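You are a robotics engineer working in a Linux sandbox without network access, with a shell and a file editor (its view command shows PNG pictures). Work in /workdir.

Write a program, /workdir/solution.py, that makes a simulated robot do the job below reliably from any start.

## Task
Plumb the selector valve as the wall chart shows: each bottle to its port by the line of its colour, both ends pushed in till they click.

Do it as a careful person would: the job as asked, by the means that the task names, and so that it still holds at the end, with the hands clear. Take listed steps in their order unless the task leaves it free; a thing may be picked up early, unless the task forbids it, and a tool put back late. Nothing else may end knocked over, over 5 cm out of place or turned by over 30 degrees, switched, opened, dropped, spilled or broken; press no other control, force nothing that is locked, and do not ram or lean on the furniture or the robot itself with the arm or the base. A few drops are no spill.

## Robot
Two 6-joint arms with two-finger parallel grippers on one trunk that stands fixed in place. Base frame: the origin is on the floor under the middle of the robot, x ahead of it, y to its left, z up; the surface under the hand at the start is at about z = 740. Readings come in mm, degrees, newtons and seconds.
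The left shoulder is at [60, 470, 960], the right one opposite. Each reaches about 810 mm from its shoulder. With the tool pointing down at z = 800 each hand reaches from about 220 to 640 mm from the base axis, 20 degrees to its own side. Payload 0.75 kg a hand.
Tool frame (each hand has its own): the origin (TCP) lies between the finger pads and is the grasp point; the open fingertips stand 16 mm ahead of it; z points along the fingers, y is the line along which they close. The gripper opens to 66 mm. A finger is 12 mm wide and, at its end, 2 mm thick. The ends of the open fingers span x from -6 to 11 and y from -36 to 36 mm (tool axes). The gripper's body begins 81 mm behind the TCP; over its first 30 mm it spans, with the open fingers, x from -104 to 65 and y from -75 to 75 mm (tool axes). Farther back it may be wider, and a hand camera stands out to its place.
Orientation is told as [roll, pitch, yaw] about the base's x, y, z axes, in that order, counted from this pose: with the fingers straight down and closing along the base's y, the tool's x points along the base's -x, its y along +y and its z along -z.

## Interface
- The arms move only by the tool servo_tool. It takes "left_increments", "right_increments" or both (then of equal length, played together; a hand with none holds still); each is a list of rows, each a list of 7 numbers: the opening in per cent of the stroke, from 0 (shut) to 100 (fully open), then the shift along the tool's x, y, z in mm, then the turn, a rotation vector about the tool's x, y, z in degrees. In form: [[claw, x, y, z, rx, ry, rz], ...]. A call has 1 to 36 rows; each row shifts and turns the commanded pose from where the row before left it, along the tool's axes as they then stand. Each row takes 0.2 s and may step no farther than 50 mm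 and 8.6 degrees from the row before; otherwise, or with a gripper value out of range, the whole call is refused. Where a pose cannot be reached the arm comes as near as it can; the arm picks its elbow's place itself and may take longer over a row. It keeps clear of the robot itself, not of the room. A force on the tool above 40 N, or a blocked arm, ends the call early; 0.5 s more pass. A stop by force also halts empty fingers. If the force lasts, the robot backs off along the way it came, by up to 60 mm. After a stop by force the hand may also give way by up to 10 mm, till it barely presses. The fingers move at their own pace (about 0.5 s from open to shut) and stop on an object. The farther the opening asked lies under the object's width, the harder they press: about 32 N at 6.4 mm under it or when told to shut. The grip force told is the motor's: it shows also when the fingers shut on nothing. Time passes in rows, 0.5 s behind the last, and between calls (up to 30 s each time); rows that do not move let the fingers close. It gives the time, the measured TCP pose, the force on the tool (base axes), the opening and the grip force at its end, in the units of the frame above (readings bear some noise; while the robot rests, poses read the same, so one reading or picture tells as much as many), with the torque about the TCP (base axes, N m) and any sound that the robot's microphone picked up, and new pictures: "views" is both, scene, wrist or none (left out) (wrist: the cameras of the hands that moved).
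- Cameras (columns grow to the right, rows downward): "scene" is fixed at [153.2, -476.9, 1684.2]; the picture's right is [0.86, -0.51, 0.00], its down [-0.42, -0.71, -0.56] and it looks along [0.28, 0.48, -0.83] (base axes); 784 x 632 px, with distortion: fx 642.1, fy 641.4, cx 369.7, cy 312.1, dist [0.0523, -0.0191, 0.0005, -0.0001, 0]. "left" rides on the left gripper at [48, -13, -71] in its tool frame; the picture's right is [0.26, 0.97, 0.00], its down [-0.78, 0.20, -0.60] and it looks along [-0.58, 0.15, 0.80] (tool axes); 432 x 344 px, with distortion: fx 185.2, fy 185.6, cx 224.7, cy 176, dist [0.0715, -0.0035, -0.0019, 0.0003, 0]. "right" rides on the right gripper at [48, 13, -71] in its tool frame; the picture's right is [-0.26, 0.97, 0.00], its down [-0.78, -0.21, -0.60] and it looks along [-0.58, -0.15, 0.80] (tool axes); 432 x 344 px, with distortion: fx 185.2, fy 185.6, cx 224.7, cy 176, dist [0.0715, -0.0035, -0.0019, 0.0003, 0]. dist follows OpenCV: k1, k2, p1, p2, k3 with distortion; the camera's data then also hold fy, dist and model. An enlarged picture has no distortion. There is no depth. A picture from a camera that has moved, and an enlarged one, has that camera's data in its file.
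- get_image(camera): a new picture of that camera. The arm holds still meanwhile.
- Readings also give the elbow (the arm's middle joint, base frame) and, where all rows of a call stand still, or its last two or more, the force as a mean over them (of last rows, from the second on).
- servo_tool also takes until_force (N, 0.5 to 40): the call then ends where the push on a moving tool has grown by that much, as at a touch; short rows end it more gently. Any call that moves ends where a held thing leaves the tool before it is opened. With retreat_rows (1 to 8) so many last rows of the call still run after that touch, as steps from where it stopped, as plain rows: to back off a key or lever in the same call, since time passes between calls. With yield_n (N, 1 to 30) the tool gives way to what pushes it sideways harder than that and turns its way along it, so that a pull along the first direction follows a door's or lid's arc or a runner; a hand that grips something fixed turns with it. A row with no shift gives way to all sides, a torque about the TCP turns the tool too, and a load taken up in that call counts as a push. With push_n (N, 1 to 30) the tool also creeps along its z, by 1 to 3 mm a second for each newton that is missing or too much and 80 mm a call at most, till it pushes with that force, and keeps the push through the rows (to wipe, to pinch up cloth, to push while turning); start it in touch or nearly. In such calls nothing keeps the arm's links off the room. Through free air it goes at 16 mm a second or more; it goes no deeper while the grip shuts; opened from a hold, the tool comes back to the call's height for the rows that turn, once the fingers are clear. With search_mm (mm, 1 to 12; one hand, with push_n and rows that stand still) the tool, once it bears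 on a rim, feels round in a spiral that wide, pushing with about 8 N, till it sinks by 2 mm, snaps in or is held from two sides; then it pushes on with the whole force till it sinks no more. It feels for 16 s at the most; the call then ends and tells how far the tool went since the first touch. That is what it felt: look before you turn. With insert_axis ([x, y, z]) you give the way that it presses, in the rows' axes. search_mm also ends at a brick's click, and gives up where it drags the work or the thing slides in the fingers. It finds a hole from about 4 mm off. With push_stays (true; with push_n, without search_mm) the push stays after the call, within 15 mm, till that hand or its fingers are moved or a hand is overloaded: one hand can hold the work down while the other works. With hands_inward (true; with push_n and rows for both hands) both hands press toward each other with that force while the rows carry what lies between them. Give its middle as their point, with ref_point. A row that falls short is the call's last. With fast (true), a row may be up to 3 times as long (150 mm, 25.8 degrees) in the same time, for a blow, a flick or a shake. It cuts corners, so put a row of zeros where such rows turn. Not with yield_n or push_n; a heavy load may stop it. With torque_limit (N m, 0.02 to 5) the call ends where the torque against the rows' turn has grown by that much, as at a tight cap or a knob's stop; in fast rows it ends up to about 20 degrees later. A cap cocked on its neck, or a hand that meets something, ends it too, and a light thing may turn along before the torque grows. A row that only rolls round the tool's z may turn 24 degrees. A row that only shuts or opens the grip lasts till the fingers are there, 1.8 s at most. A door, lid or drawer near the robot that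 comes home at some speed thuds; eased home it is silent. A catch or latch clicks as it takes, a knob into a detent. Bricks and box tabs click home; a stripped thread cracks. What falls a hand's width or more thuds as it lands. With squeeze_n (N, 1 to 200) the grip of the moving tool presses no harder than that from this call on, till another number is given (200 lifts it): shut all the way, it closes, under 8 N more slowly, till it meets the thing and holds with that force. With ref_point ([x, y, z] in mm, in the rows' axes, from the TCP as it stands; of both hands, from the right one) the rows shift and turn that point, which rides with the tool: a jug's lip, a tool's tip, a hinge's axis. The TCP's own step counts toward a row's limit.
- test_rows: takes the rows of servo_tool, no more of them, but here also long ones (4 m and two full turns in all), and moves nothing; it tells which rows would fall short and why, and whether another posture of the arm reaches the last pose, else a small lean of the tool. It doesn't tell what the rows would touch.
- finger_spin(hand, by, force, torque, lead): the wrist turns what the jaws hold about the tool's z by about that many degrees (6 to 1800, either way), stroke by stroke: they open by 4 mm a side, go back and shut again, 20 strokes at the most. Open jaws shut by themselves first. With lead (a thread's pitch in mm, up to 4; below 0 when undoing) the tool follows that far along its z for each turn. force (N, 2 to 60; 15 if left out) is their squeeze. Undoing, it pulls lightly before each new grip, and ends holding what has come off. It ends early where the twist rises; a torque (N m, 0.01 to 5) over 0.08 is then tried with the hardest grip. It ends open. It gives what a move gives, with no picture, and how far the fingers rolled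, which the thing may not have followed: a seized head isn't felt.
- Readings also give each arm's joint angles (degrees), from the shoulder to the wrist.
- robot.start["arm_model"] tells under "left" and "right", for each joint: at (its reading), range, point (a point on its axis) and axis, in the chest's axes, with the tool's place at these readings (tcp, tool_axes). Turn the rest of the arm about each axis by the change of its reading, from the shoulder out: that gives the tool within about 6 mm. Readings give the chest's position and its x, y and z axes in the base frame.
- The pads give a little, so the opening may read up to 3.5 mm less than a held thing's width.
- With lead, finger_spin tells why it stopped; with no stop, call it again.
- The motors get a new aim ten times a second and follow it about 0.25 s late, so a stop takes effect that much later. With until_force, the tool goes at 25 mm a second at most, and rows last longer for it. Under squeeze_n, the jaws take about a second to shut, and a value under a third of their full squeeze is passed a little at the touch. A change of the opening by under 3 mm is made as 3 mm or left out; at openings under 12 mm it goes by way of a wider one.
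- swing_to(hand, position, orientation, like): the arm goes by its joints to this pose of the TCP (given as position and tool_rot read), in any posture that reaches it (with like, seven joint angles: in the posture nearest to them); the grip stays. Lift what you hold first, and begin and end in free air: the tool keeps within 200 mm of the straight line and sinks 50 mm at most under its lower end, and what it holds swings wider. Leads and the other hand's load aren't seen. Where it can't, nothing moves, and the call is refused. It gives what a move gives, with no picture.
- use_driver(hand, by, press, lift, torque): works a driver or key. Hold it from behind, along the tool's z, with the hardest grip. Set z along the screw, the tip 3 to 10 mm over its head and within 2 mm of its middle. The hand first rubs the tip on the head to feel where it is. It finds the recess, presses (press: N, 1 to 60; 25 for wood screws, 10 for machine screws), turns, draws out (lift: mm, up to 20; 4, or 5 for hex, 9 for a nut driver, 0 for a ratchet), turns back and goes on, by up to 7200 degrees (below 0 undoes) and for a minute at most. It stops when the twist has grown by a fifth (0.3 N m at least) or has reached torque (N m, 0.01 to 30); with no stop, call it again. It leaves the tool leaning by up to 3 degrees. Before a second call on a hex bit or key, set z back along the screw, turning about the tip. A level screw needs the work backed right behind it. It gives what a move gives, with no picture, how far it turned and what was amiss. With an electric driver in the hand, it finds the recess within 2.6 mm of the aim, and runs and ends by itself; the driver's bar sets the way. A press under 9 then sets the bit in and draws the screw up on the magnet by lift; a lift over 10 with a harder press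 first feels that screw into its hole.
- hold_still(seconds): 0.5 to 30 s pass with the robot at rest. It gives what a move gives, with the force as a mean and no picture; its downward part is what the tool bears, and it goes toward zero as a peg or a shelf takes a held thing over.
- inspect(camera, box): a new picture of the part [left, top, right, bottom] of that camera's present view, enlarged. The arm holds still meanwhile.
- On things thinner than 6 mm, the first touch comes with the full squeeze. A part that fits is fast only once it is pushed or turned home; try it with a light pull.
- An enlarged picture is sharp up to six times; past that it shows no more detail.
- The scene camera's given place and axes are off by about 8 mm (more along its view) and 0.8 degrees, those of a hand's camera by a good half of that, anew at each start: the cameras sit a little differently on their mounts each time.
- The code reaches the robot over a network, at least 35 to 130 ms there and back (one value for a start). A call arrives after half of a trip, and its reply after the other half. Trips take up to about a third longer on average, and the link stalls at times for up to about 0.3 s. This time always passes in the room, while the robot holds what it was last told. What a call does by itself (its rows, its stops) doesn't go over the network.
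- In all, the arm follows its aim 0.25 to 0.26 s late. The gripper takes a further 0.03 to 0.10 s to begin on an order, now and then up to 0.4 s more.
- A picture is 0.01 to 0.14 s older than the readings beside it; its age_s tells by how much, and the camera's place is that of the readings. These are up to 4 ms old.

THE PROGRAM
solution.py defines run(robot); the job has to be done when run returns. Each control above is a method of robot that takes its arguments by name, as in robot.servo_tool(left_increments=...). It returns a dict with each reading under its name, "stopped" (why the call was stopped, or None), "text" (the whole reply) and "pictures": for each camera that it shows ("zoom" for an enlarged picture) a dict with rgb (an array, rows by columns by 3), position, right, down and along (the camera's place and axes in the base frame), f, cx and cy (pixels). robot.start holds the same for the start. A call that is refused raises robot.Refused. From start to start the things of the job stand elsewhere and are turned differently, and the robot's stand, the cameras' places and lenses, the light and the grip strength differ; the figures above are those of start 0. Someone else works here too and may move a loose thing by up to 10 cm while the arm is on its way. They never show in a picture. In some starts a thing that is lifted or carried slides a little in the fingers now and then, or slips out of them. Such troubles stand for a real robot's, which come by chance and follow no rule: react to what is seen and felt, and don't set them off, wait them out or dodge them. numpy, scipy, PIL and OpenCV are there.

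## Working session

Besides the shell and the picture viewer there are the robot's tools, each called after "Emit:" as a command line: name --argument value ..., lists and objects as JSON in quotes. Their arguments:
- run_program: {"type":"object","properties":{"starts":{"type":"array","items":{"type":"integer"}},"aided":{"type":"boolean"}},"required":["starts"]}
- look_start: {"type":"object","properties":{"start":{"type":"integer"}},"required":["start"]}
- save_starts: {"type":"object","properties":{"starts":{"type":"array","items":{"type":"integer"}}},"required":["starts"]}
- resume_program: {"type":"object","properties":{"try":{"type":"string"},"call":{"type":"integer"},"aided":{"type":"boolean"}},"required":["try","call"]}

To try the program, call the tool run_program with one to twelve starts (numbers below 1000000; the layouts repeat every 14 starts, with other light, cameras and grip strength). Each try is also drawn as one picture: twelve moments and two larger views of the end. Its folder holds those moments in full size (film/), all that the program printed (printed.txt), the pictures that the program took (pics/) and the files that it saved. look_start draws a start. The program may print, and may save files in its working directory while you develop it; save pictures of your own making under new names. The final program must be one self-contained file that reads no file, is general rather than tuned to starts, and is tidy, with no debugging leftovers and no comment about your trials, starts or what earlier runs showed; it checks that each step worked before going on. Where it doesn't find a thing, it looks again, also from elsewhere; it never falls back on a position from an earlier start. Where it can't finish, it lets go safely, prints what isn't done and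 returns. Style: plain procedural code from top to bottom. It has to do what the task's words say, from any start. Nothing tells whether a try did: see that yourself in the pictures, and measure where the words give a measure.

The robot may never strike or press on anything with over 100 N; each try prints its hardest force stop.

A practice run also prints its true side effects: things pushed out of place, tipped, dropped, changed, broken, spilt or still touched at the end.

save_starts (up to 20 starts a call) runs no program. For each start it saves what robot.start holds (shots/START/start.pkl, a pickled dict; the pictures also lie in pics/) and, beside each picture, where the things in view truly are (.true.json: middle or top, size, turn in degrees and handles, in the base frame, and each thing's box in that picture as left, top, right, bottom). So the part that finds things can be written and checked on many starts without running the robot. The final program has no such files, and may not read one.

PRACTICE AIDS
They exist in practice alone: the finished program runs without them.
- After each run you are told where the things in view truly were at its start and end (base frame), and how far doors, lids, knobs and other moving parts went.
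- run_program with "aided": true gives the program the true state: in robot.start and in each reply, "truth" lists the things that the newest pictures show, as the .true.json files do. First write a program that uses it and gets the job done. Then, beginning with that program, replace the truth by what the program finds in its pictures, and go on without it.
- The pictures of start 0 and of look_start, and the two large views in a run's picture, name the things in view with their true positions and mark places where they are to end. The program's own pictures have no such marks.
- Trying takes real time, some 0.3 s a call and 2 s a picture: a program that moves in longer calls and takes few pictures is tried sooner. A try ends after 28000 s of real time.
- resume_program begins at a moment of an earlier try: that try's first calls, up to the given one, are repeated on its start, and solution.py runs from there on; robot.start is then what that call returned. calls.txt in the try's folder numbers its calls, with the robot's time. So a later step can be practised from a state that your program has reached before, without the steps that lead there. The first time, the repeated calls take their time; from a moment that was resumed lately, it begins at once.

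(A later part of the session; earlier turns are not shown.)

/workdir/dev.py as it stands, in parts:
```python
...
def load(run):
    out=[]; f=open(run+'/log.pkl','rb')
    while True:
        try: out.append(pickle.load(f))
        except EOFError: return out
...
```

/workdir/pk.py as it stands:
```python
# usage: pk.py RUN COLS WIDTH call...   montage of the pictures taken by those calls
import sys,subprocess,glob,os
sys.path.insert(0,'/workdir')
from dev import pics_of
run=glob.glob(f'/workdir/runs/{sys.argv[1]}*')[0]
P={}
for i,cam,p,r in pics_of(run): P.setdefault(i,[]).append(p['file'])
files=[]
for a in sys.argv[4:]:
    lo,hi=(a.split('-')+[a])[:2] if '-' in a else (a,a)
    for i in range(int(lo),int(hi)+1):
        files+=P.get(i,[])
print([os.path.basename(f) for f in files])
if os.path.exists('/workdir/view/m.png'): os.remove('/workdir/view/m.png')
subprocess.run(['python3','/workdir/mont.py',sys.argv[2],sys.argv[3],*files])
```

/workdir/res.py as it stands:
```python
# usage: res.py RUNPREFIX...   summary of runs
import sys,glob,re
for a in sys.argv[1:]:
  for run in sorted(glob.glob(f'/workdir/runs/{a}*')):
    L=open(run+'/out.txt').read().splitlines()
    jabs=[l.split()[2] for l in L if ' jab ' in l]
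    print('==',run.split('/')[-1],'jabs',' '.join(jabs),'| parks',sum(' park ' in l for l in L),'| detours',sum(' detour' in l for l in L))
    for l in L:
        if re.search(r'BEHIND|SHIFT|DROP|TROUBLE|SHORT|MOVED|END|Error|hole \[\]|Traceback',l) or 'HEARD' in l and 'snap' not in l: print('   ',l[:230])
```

```bash
cd /workdir && python res.py 053 | cut -c1-170; grep -h "seen" runs/053_*/out.txt | awk '{p=$NF; if(p>7||p<-7) print}' | head -20; echo; grep -n "" runs/053_start3002/out.txt | awk -F: '{print $2}' | awk '{print}' | grep -n -B45 -A25 "SHORT" | cut -c1-170
```

```text
== 053_start1007 jabs 11 11 8 12.5 12.5 11 8 11 9.5 11 | parks 3 | detours 0
    77 DROP blue left aim [401.08 121.72 796.51]
    79 TROUBLE plug_in a move ended early: the held thing left the tool
    214 DROP yellow right aim [477.23   0.02 802.19]
    216 TROUBLE plug_in a move ended early: the held thing left the tool
    296 DROP purple right mid [ 345.82 -242.18  876.34]
    297    HEARD thud
    298 TROUBLE carry2 a move ended early: the held thing left the tool
    310 TROUBLE plug_in the right hand has lost hold of the purple plug
    619 END []
== 053_start204 jabs 12.5 6.5 8 12.5 9.5 8 6.5 8 11 9.5 | parks 3 | detours 0
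    147 DROP blue right look [ 455.93 -137.19  909.37]
    148    HEARD thud
    149 TROUBLE plug_in the right hand has lost hold of the blue plug
    334 DROP purple right aim [487.95 -65.25 800.06]
    336 TROUBLE plug_in a move ended early: the held thing left the tool
    441 DROP red right look [450.47 -55.53 906.94]
    442    HEARD thud
    443 TROUBLE plug_in the right hand has lost hold of the red plug
    628 END []
== 053_start248 jabs 16 9.5 14 12.5 11 14 11 12.5 12.5 11 | parks 3 | detours 0
    191 DROP yellow right aim [508.5  -95.61 789.89]
    193 TROUBLE plug_in a move ended early: the held thing left the tool
    274 DROP purple left look [480.99 -18.14 898.38]
    276 TROUBLE plug_in the left hand has lost hold of the purple plug
    378 DROP red right lift [ 279.82 -282.95  825.15]
    380 TROUBLE carry2 a move ended early: the held thing left the tool
    392 TROUBLE plug_in the right hand has lost hold of the red plug
    612 END []
== 053_start26 jabs 11 9.5 8 11 14 9.5 6.5 11 11 14 | parks 3 | detours 0
    88 DROP blue right mid [ 408.37 -154.19  883.66]
    89    HEARD thud
    90 TROUBLE carry2 a move ended early: the held thing left the tool
    102 TROUBLE plug_in the right hand has lost hold of the blue plug
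    154    hole []
    157    hole []
    160    hole []
    252 DROP yellow right mid [351.44 -45.53 875.37]
    253    HEARD thud
    254 TROUBLE carry2 a move ended early: the held thing left the tool
    266 TROUBLE plug_in the right hand has lost hold of the yellow plug
    572 DROP green left aim [497.6  202.33 793.89]
    574 TROUBLE plug_in a move ended early: the held thing left the tool
    674 END []
== 053_start3001 jabs 8 9.5 8 12.5 12.5 11 9.5 9.5 9.5 11 | parks 5 | detours 0
    110 DROP blue right mid [ 356.71 -206.47  875.4 ]
    111    HEARD thud
    112 TROUBLE carry2 a move ended early: the held thing left the tool
    124 TROUBLE plug_in the right hand has lost hold of the blue plug
    270 DROP yellow right look [ 449.89 -103.34  895.22]
    271    HEARD thud
    272 TROUBLE plug_in the right hand has lost hold of the yellow plug
    426 DROP purple right aim [ 480.3  -145.99  794.15]
    428 TROUBLE plug_in a move ended early: the held thing left the tool
    671 END []
== 053_start3002 jabs 9.5 9.5 9.5 9.5 9.5 9.5 8 9.5 9.5 9.5 9.5 | parks 4 | detours 0
    160 DROP yellow left look [439.07 102.9  914.21]
    161    HEARD thud
    162 TROUBLE plug_in the left hand has lost hold of the yellow plug
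    266 DROP purple left mid [434.24  13.51 908.78]
    267    HEARD thud
    268 TROUBLE carry2 a move ended early: the held thing left the tool
    314    BEHIND (np.float64(13.374893391072296), np.float64(1.0799887337872769))
    315    HEARD pop
    490 DROP green left mid [435.72  72.92 909.97]
    491    HEARD thud
    492 TROUBLE carry2 a move ended early: the held thing left the tool
    652    SHORT stops so far: 1 | stopped in row 8 (left hand): the arm was blocked; the commanded pose is now the measured one
    652 TROUBLE carry2 a move ended early: stopped in row 8 (left hand): the arm was blocked; the commanded pose is now the measured one
    736 END []
== 053_start3071 jabs 9.5 8 12.5 6.5 9.5 8 9.5 8 12.5 8 | parks 7 | detours 0
    181 DROP yellow left aim [546.25 165.66 793.27]
    183 TROUBLE plug_in a move ended early: the held thing left the tool
    306 DROP purple right lift [ 356.95 -169.39  828.27]
    308 TROUBLE carry2 a move ended early: the held thing left the tool
    320 TROUBLE plug_in the right hand has lost hold of the purple plug
    479 DROP red right mid [373.29 -60.27 871.01]
    480    HEARD thud
    481 TROUBLE carry2 a move ended early: the held thing left the tool
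    493 TROUBLE plug_in the right hand has lost hold of the red plug
    710 END []
== 053_start3085 jabs 9.5 11 8 12.5 16 8 11 6.5 11 9.5 | parks 4 | detours 0
    110 DROP blue left aim [537.8   68.74 798.82]
    112 TROUBLE plug_in a move ended early: the held thing left the tool
    310 DROP purple right mid [ 351.31 -259.59  876.79]
    311    HEARD thud
    312 TROUBLE carry2 a move ended early: the held thing left the tool
    324 TROUBLE plug_in the right hand has lost hold of the purple plug
    461 DROP red left look [515.21 188.8  901.99]
    462    HEARD thud
    463 TROUBLE plug_in the left hand has lost hold of the red plug
    650 END []
224    seen right yellow [362.8    8.11 747.1 ] -16 0.73 754.7 pitch -13
201    seen right yellow [326.85 -31.1  737.78] -69 0.83 751.9 pitch -19
204    seen right yellow [ 524.38 -110.1   744.55] 20 0.91 751.9 pitch -12
207    seen right yellow [367.84 -83.58 742.96] 89 1.08 751.9 pitch -63
63    seen right blue [430.28 -81.11 745.44] -103 1.12 757.3 pitch 30
127    seen right blue [374.54 -78.29 746.23] -66 0.8 757.3 pitch -17
227    seen right yellow [ 413.85 -167.31  702.78] -26 1.09 757.3 pitch -53
230    seen right yellow [ 395.98 -163.6   760.77] 20 1.18 757.3 pitch -33
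274    seen left yellow [461.24 253.   721.92] 39 1.09 749.6 pitch -54
132    seen left blue [384.53  89.81 745.33] 9 0.81 755.4 pitch -42
280    seen right yellow [387.72 -72.13 729.99] 100 1.11 753.2 pitch 9
51    seen left blue [453.82 135.92 767.2 ] -82 1.45 762.3 pitch -12
195    seen left yellow [396.53  57.27 743.33] -106 0.86 762.3 pitch 8
195    seen left yellow [395.91  57.93 745.3 ] -107 0.8 762.3 pitch 8
683    seen left blue [428.88  72.82 770.24] 27 1.71 762.3 pitch -23
221    seen left yellow [541.39 169.06 765.06] 6 1.53 754.6 pitch -11
147    seen left blue [391.09 -39.09 738.58] 21 0.86 754.8 pitch 18

369-576    push 3.5 [-0.36 -0.2  -1.76]
370-577    push 5 [-0.29 -0.33 -2.21]
371-578    push 6.5 [-0.34 -0.01 -3.23]
372-579    push 8 [-0.08  0.03 -4.37]
373-580    HEARD snap
374-580    push 9.5 [-0.35  0.24 -8.41]
375-580    jab 9.5 [-0.35  0.24 -8.41]
376-586    face left [(6, array([-0.52, -0.42, -0.49]), -0.1), (6, array([-0.49, -0.39, -0.47]), -0.1)]
377-587    standing left green [-0.48  0.86 -1.65] 1.72
378-591    face left [(6, array([-0.39, -0.89,  0.24]), 0.0), (6, array([-0.35, -0.81,  0.29]), 0.0)]
379-592    standing left blue [-0.29 -0.84  0.56] 0.45
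380-593    standing left green [-0.28  0.87 -1.87] 1.72
381-594    standing left purple [-0.85  1.63  0.16] 1.72
382-595    standing left red [-0.    1.02 -1.84] 1.71
383-596    standing left yellow [ 0.09  1.31 -1.63] 1.72
384-598    face left [(6, array([ 0.1 , -1.18, -0.19]), 0.1), (6, array([ 0.08, -1.13, -0.15]), 0.0)]
385-599    standing left blue [ 0.35 -0.35  0.36] 0.49
386-601    face left [(6, array([ 0.14, -0.26,  0.27]), -0.0), (6, array([ 0.13, -0.28,  0.28]), -0.1)]
387-602    standing left blue [-0.35 -1.29  0.42] 0.45
388-604    face left [(4, array([ 1.48, -0.08, -0.22]), -0.0), (4, array([ 1.47, -0.12, -0.22]), -0.0)]
389-605    standing left blue [ 0.28 -1.9   1.32] 0.49
390-609    face right [(5, array([-0.19, -0.56, -0.09]), -0.0), (5, array([-0.2 , -0.55, -0.09]), -0.0)]
391-610    standing right blue [-0.63  1.   -1.38] 1.72
392-611    standing right green [-0.48  1.72 -0.98] 1.68
393-612    standing right purple [-0.03  1.48 -0.9 ] 1.7
394-613    standing right red [ 0.34  1.76 -0.96] 1.74
395-614    standing right yellow [ 0.49  1.53 -1.38] 1.74
396-616 blue pick left
397-618    face left [(6, array([-1.6 , -0.86,  0.33]), 0.0), (6, array([-1.6 , -0.85,  0.35]), 0.0)]
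398-621    face left [(6, array([-0.03, -1.09, -0.29]), -0.0), (6, array([-0.03, -1.12, -0.32]), 0.0)]
399-624    face left [(6, array([ 0.15, -0.55,  0.12]), 0.0), (6, array([ 0.17, -0.53,  0.14]), 0.0)]
400-627    face left [(3, array([1.75, 0.18, 0.38]), -0.0), None]
401-631    seen left blue [464.27  51.63 767.25] 24 1.27 762.3 pitch 0
402-631    seen left blue [464.29  51.61 767.21] 24 1.27 762.3 pitch 0
403-638    seen left blue [465.77  48.83 765.93] 24 1.75 762.3 pitch 0
404-638    style (30, 0, 0) 11.8
405-640    plug 12 [466.04  50.36 763.58] [-0.3  -0.42 -0.  ] 1.7
406-641    hemmed [0.0, 0.0, 1.5, 0.0]
407-643    plug 0 [466.01  49.9  763.03] [-0.96 -0.46 -0.  ] 1.71
408-647    plug 0 [470.    49.5  764.38] [-1.23 -4.38 -0.05] 1.69
409-648    miss [0.59 0.88 1.33]
410-649    gap 12.3 [ 0.44 -0.89 12.41]
411-651    held left [-1.03 -0.61 13.02] [   0.21 -154.11    0.38] 1.71 12.3
412-651 blue insert left
413-651    lean -0.0 34
414:652    SHORT stops so far
415-652 TROUBLE carry2 a move ended early
416-652    park [445.57  56.65 770.27] -20 27
417-662 blue pick left
418-664    face left [(6, array([-0.08, -0.82,  0.06]), 0.0), (6, array([-0.08, -0.81,  0.06]), 0.0)]
419-667    face left [(6, array([-0.14, -1.37, -0.19]), 0.0), (6, array([-0.13, -1.36, -0.2 ]), -0.0)]
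420-670    face left [(6, array([ 0.31, -0.71,  0.18]), -0.0), (6, array([ 0.32, -0.66,  0.16]), -0.1)]
421-673    face left [(3, array([1.55, 0.25, 0.34]), -0.0), None]
422-683    seen left blue [461.12  56.58 734.86] 43 1.51 762.3 pitch -6
423-683    seen left blue [428.88  72.82 770.24] 27 1.71 762.3 pitch -23
424-683    style (30, 0, 0) 20.5
425-685    plug 12 [430.32  74.   767.72] [-2.24 23.03  0.46] 1.75
426-686    hemmed [2.6, 0.0, 0.0, 0.0]
427-688    plug 0 [429.43  72.99 767.17] [-0.59 22.31  0.12] 1.77
428-690    plug 0 [428.94  72.56 766.76] [-1.65 21.27  0.31] 1.75
429-690    miss [-1.47  0.3   0.81]
430-691    gap 12.2 [ 2.35 -0.3  12.96]
431-693    held left [ 1.1   0.06 12.41] [  -0.15 -144.66    0.02] 1.72 12.2
432-693 blue insert left
433-693    lean -0.0 35
434-694    lean -0.0 35
435-695    face left [(3, array([ 0.7 , -0.33,  0.02]), -0.0), None]
436-696    held left [ 1.89 -0.01 12.37] [  -0.86 -144.78    0.52] 1.59 12.2
437-696    lean -5.0 19
438-699    held left [ 1.61  0.05 12.6 ] [   0.46 -147.15    0.24] 1.68 12.2
439-700    hole [(0.97, array([ 0.87, -0.59]))]
```

```bash
cd /workdir && awk '$1>=266 && $1<=335' runs/053_start3002/out.txt | cut -c1-160; python pk.py 053_start3002 4 400 300-320 640-652 2>&1 | tail -1; python - <<'E'
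import sys; sys.path.insert(0,'/workdir')
from dev import load
L=load('/workdir/runs/053_start3002')
for i in list(range(308,318))+list(range(648,657)):
    n,kw,r=L[i]
    if 'left_position' in r: print(i,n,r['time_s'],r['left_position'],r['left_tool_rot'],r['left_contact_force'],r['left_finger_gap'],r.get('heard'))
E
```

```text
266 DROP purple left mid [434.24  13.51 908.78]
267    HEARD thud
268 TROUBLE carry2 a move ended early: the held thing left the tool
273 purple insert right
273    lean 0.0 40
274    lean 0.0 40
275    face right [(7, array([ 0.09, -0.27,  0.27]), -0.0), (7, array([ 0.09, -0.26,  0.28]), -0.0)]
276    held right [ 0.38  0.42 14.68] [   0.3  -150.22   -1.49] 1.72 12.2
276    lean -5.0 26
279    held right [ 0.72  0.83 14.12] [   0.71 -149.89   -1.05] 1.7 12.2
280    hole [(0.96, array([-0.59, -0.98]))]
283    push 0 [-1.73 -0.05  2.78]
284    push 2 [-0.23  0.91  1.23]
285    push 3.5 [-0.15  0.64 -0.74]
286    push 5 [-0.1   0.7  -2.57]
287    push 6.5 [-0.14 -1.15 -3.3 ]
288    push 8 [-0.07 -0.99 -3.68]
289    HEARD snap
289    push 9.5 [-0.09  0.88 -7.64]
289    jab 9.5 [-0.09  0.88 -7.64]
295    face right [(7, array([-0.17, -0.53, -0.26]), 0.0), (7, array([-0.17, -0.53, -0.26]), 0.0)]
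296    standing right purple [-0.04  1.01 -1.55] 1.71
298 purple pick left
301    seen left purple [433.58   0.13 762.  ] 36 1.77 762.3 pitch 1
301    style (30, -10, -10) 12.5
303    plug 12 [434.55  -0.35 761.93] [-0.85 -0.55 -0.  ] 1.53
304    hemmed [0.0, 0.0, 0.0, 53.7]
307    plug 0 [433.53  -0.87 762.26] [-0.45  0.22  0.  ] 1.53
311    plug 0 [433.75  -0.89 762.27] [-0.28 -0.16 -0.  ] 1.5
311    miss [-1.83 -0.3  -3.03]
312    gap 12.2 [ 3.83 -0.36 18.31]
313    park [404.15  22.23 770.27] -3 22
314    BEHIND (np.float64(13.374893391072296), np.float64(1.0799887337872769))
315    HEARD pop
321    seen left purple [400.3   27.24 761.86] 5 1.6 762.3 pitch 0
321    style (30, 0, 0) 21.0
323    plug 12 [400.28  25.22 762.33] [ 0.7   0.72 -0.  ] 1.54
324    hemmed [0.0, 0.0, 0.0, 18.0]
326    plug 0 [400.09  24.71 761.85] [ 1.12  0.43 -0.  ] 1.51
328    plug 0 [397.4   28.57 763.03] [-0.09  0.78  0.  ] 1.59
329    miss [-0.41  0.12 -1.97]
330    gap 12.2 [ 1.48 -0.1  15.7 ]
331    park [417.21  78.8  770.27] 12 25
['340_left.png', '341_zoom.png', '343_zoom.png', '344_zoom.png', '347_zoom.png', '351_zoom.png', '361_left.png', '694_zoom.png', '695_zoom.png', '697_zoom.png', '701_zoom.png', '705_zoom.png']
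308 servo_tool 407.8 [425.9, -2.9, 761.4] [-10.7, -29.8, 29.2] [-2.5, 7.3, 2.3] 22.0 None
309 servo_tool 408.9 [426.6, -2.5, 764.7] [-10.5, -30.0, 29.0] [3.8, -7.8, -3.0] 22.0 None
310 servo_tool 410.1 [426.5, -2.1, 764.2] [-10.6, -30.0, 29.0] [4.6, -8.6, -1.8] 22.0 None
312 servo_tool 412.1 [426.6, -2.1, 765.5] [-10.8, -29.9, 29.1] [1.2, -3.5, 1.4] 12.2 None
313 servo_tool 413.7 [422.7, -4.7, 791.2] [-10.9, -29.8, 29.1] [0.4, 0.8, -3.1] 12.2 None
314 servo_tool 416.1 [407.5, 29.5, 804.4] [-11.4, -28.5, 0.3] [12.2, -8.0, -4.9] 12.2 None
315 servo_tool 417.8 [389.2, 22.4, 773.1] [-10.5, -27.9, -1.8] [-0.1, -0.9, 1.3] 12.2 pop
316 servo_tool 419.4 [388.0, 22.4, 772.1] [-10.5, -27.5, -1.7] [-0.5, -0.5, 1.8] 22.2 None
317 servo_tool 421.0 [376.4, 28.0, 793.7] [-10.6, -27.3, -1.5] [2.8, -4.8, -2.7] 22.2 None
648 servo_tool 846.9 [466.3, 45.8, 759.5] [0.8, -30.1, 32.2] [-5.7, 7.9, 3.3] 22.0 None
649 servo_tool 848.5 [466.8, 46.5, 759.4] [0.8, -30.1, 32.3] [-5.3, 8.3, 3.6] 12.3 None
650 servo_tool 850.6 [451.5, 34.6, 817.8] [0.7, -30.2, 33.1] [0.8, 2.5, -4.7] 12.3 None
652 servo_tool 853.1 [440.6, 53.1, 812.0] [7.1, -24.9, 3.5] [-1.6, 4.5, -0.6] 12.3 None
653 servo_tool 855.3 [436.4, 55.4, 791.5] [7.0, -25.8, -26.3] [2.9, -5.7, -2.5] 12.2 None
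654 servo_tool 856.9 [437.9, 58.1, 765.8] [7.1, -25.8, -26.4] [0.6, -0.7, 3.1] 12.2 None
655 servo_tool 858.4 [437.5, 58.0, 764.5] [7.2, -25.7, -26.5] [-0.5, 1.4, 2.5] 22.0 None
656 servo_tool 860.0 [424.1, 57.7, 783.7] [7.6, -25.3, -27.0] [4.0, -5.0, -3.9] 22.2 None
```

View /workdir/view/m.png

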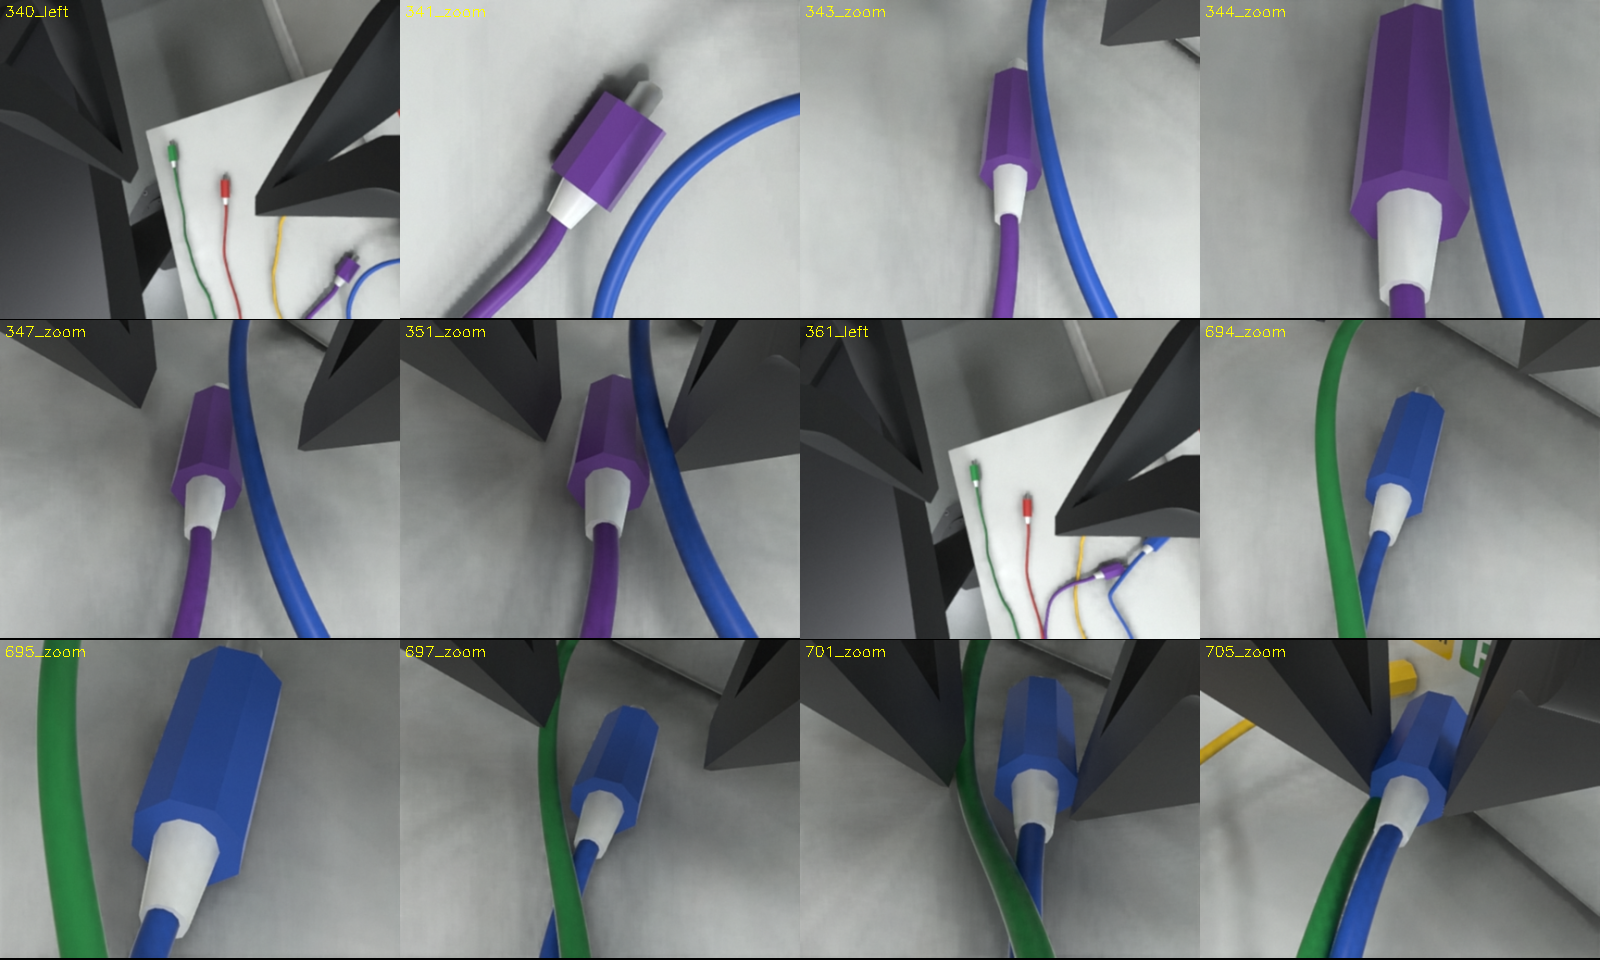

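```bash
cd /workdir && python build.py && diff old/final8.py final.py; cp final.py solution.py && python -c "import solution" && python -c "print([(n,n%14) for n in range(4001,4015)])"
```

```text
unused globals {'run'}
undefined in call {'arguments'}
undefined in worked {'arguments'}
1584 lines; longest 124 ; over 130: 0 ; over 120: 11
1029a1030,1031
> LEVEL_SPREAD = np.array([16, 6, 6, 4, 3, 3, 14.0])
> PROPPED_SPREAD = np.array([16, 6, 6, 4, 15, 18, 14.0])
1121,1124c1123,1127
<             plug, quality = best_fit(closer, colour, both_ways, LYING_SPREAD * [2, 1.5, 1.5, 2, 1, 1, 2])
<             if quality > GOOD_FIT and abs(plug[0][2] - lying_level(cell, hand)) < 18:
<                 arm.clutter = other_lines(view, colour, plug[0][2])
<                 return plug
---
>             for spread in (LEVEL_SPREAD, PROPPED_SPREAD):
>                 plug, quality = best_fit(closer, colour, both_ways, spread)
>                 if quality > GOOD_FIT and -18 < plug[0][2] - lying_level(cell, hand) < 18 + PIN_END * abs(plug[1][2, 0]):
>                     arm.clutter = other_lines(view, colour, lying_level(cell, hand))
>                     return plug
1127a1131,1137
> def hemmed_in(cell, hand, colour, plug):
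>     """Whether another line lies so close beside a plug that the fingers would catch it."""
>     beside = placed(plug, list(product(range(-12, 11), (-13, -11, -9, 9, 11, 13), [-4])))
>     view = zoom(cell, hand, beside)
>     return any(sample(tint(view.image, name), project(view, [beside])).sum() > 4 for name in HUES if name != colour)
> 
> 
1174a1185
> OVER_A_LINE = 2.8                       # how much higher than usual the fingertips stay to pass over a line
1178c1189
<     """Where the tool takes a level plug, or waits so many mm above that."""
---
>     """Where the tool takes a plug, or waits so many mm above that.  A slight slope of the plug is not followed."""
1180,1181c1191,1193
<     yaw = heading(plug[1][:, 0]) + skew
<     axes, sideways = tool_axes(yaw, tilt, lean), np.sin(np.radians(lean))
---
>     slope = np.degrees(np.arcsin(plug[1][2, 0]))
>     frame = turn([0, 0, heading(plug[1][:, 0])]) @ turn([0, np.clip(slope, -7, 7) - slope, 0]) @ turn([0, 0, skew])
>     axes, sideways = frame @ tool_axes(0.0, tilt, lean), np.sin(np.radians(lean))
1183c1195
<     return plug[0] + turn([0, 0, yaw]) @ tip - axes @ TIP, axes
---
>     return plug[0] + frame @ tip - axes @ TIP, axes
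1200,1201c1212,1216
< def take(cell, hand, colour, plug, style):
<     """Come down on a plug, looking again at each stage, and shut the fingers on it."""
---
> def take(cell, hand, colour, plug, style, wary=False):
>     """Come down on a plug, looking again at each stage, and shut the fingers on it; tells whether the grip is deep.
> 
>     A wary hand keeps its fingertips above a line that lies beside the plug.
>     """
1203c1218
<     arm.claw = 50.0
---
>     arm.claw, higher = 50.0, 0.0
1208a1224,1225
>         if wary and up and hemmed_in(cell, hand, colour, plug):
>             higher = OVER_A_LINE
1210c1227
<         settle(cell, hand, grip_pose(plug, style, up), within)
---
>         settle(cell, hand, grip_pose(plug, style, up + higher), within)
1213c1230
<         press(cell, hand, grip_pose(plug, style, -3), -3 * UP)
---
>         press(cell, hand, grip_pose(plug, style, higher - 3), -3 * UP)
1219a1237
>     return not higher
1268,1270c1286,1289
<         if SIDE[hand] * place[1] < outermost and not (anchored and taut):
<             crowded = (np.linalg.norm(arm.clutter - place, axis=1) < 25).any()
<             options.append((np.linalg.norm([x, y, 1.5 * yaw]) + 70 * crowded, place, turn([0, 0, yaw]) @ axes))
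---
>         on_table = SIDE[hand] * place[1] < outermost and place[0] >= min(position[0], 280.0)
>         if on_table and not (anchored and taut):
>             crowding = 25 - np.linalg.norm(arm.clutter - place, axis=1).min(initial=25)
>             options.append((np.linalg.norm([x, y, 1.5 * yaw]) + 8 * crowding, place, turn([0, 0, yaw]) @ axes))
1294c1313
<     """Get a working grip on this hand's end of a line; a plug that lies awkwardly is shifted first."""
---
>     """Get a working grip on this hand's end of a line; a plug that lies awkwardly or hemmed in is shifted first."""
1304c1323
<     for _ in range(4):
---
>     for attempt in range(4):
1308,1312c1327,1328
<         style = grip_style(cell, hand, plug, WORKING_GRIPS, 5)
<         if style:
<             take(cell, hand, colour, plug, style)
<             return
<         style = grip_style(cell, hand, plug, SHIFTING_GRIPS, 2)
---
>         working = grip_style(cell, hand, plug, WORKING_GRIPS, 5)
>         style = working or grip_style(cell, hand, plug, SHIFTING_GRIPS, 2)
1315c1331,1332
<         take(cell, hand, colour, plug, style)
---
>         if take(cell, hand, colour, plug, style, wary=attempt < 3) and working:
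>             return
[(4001, 11), (4002, 12), (4003, 13), (4004, 0), (4005, 1), (4006, 2), (4007, 3), (4008, 4), (4009, 5), (4010, 6), (4011, 7), (4012, 8), (4013, 9), (4014, 10)]
```

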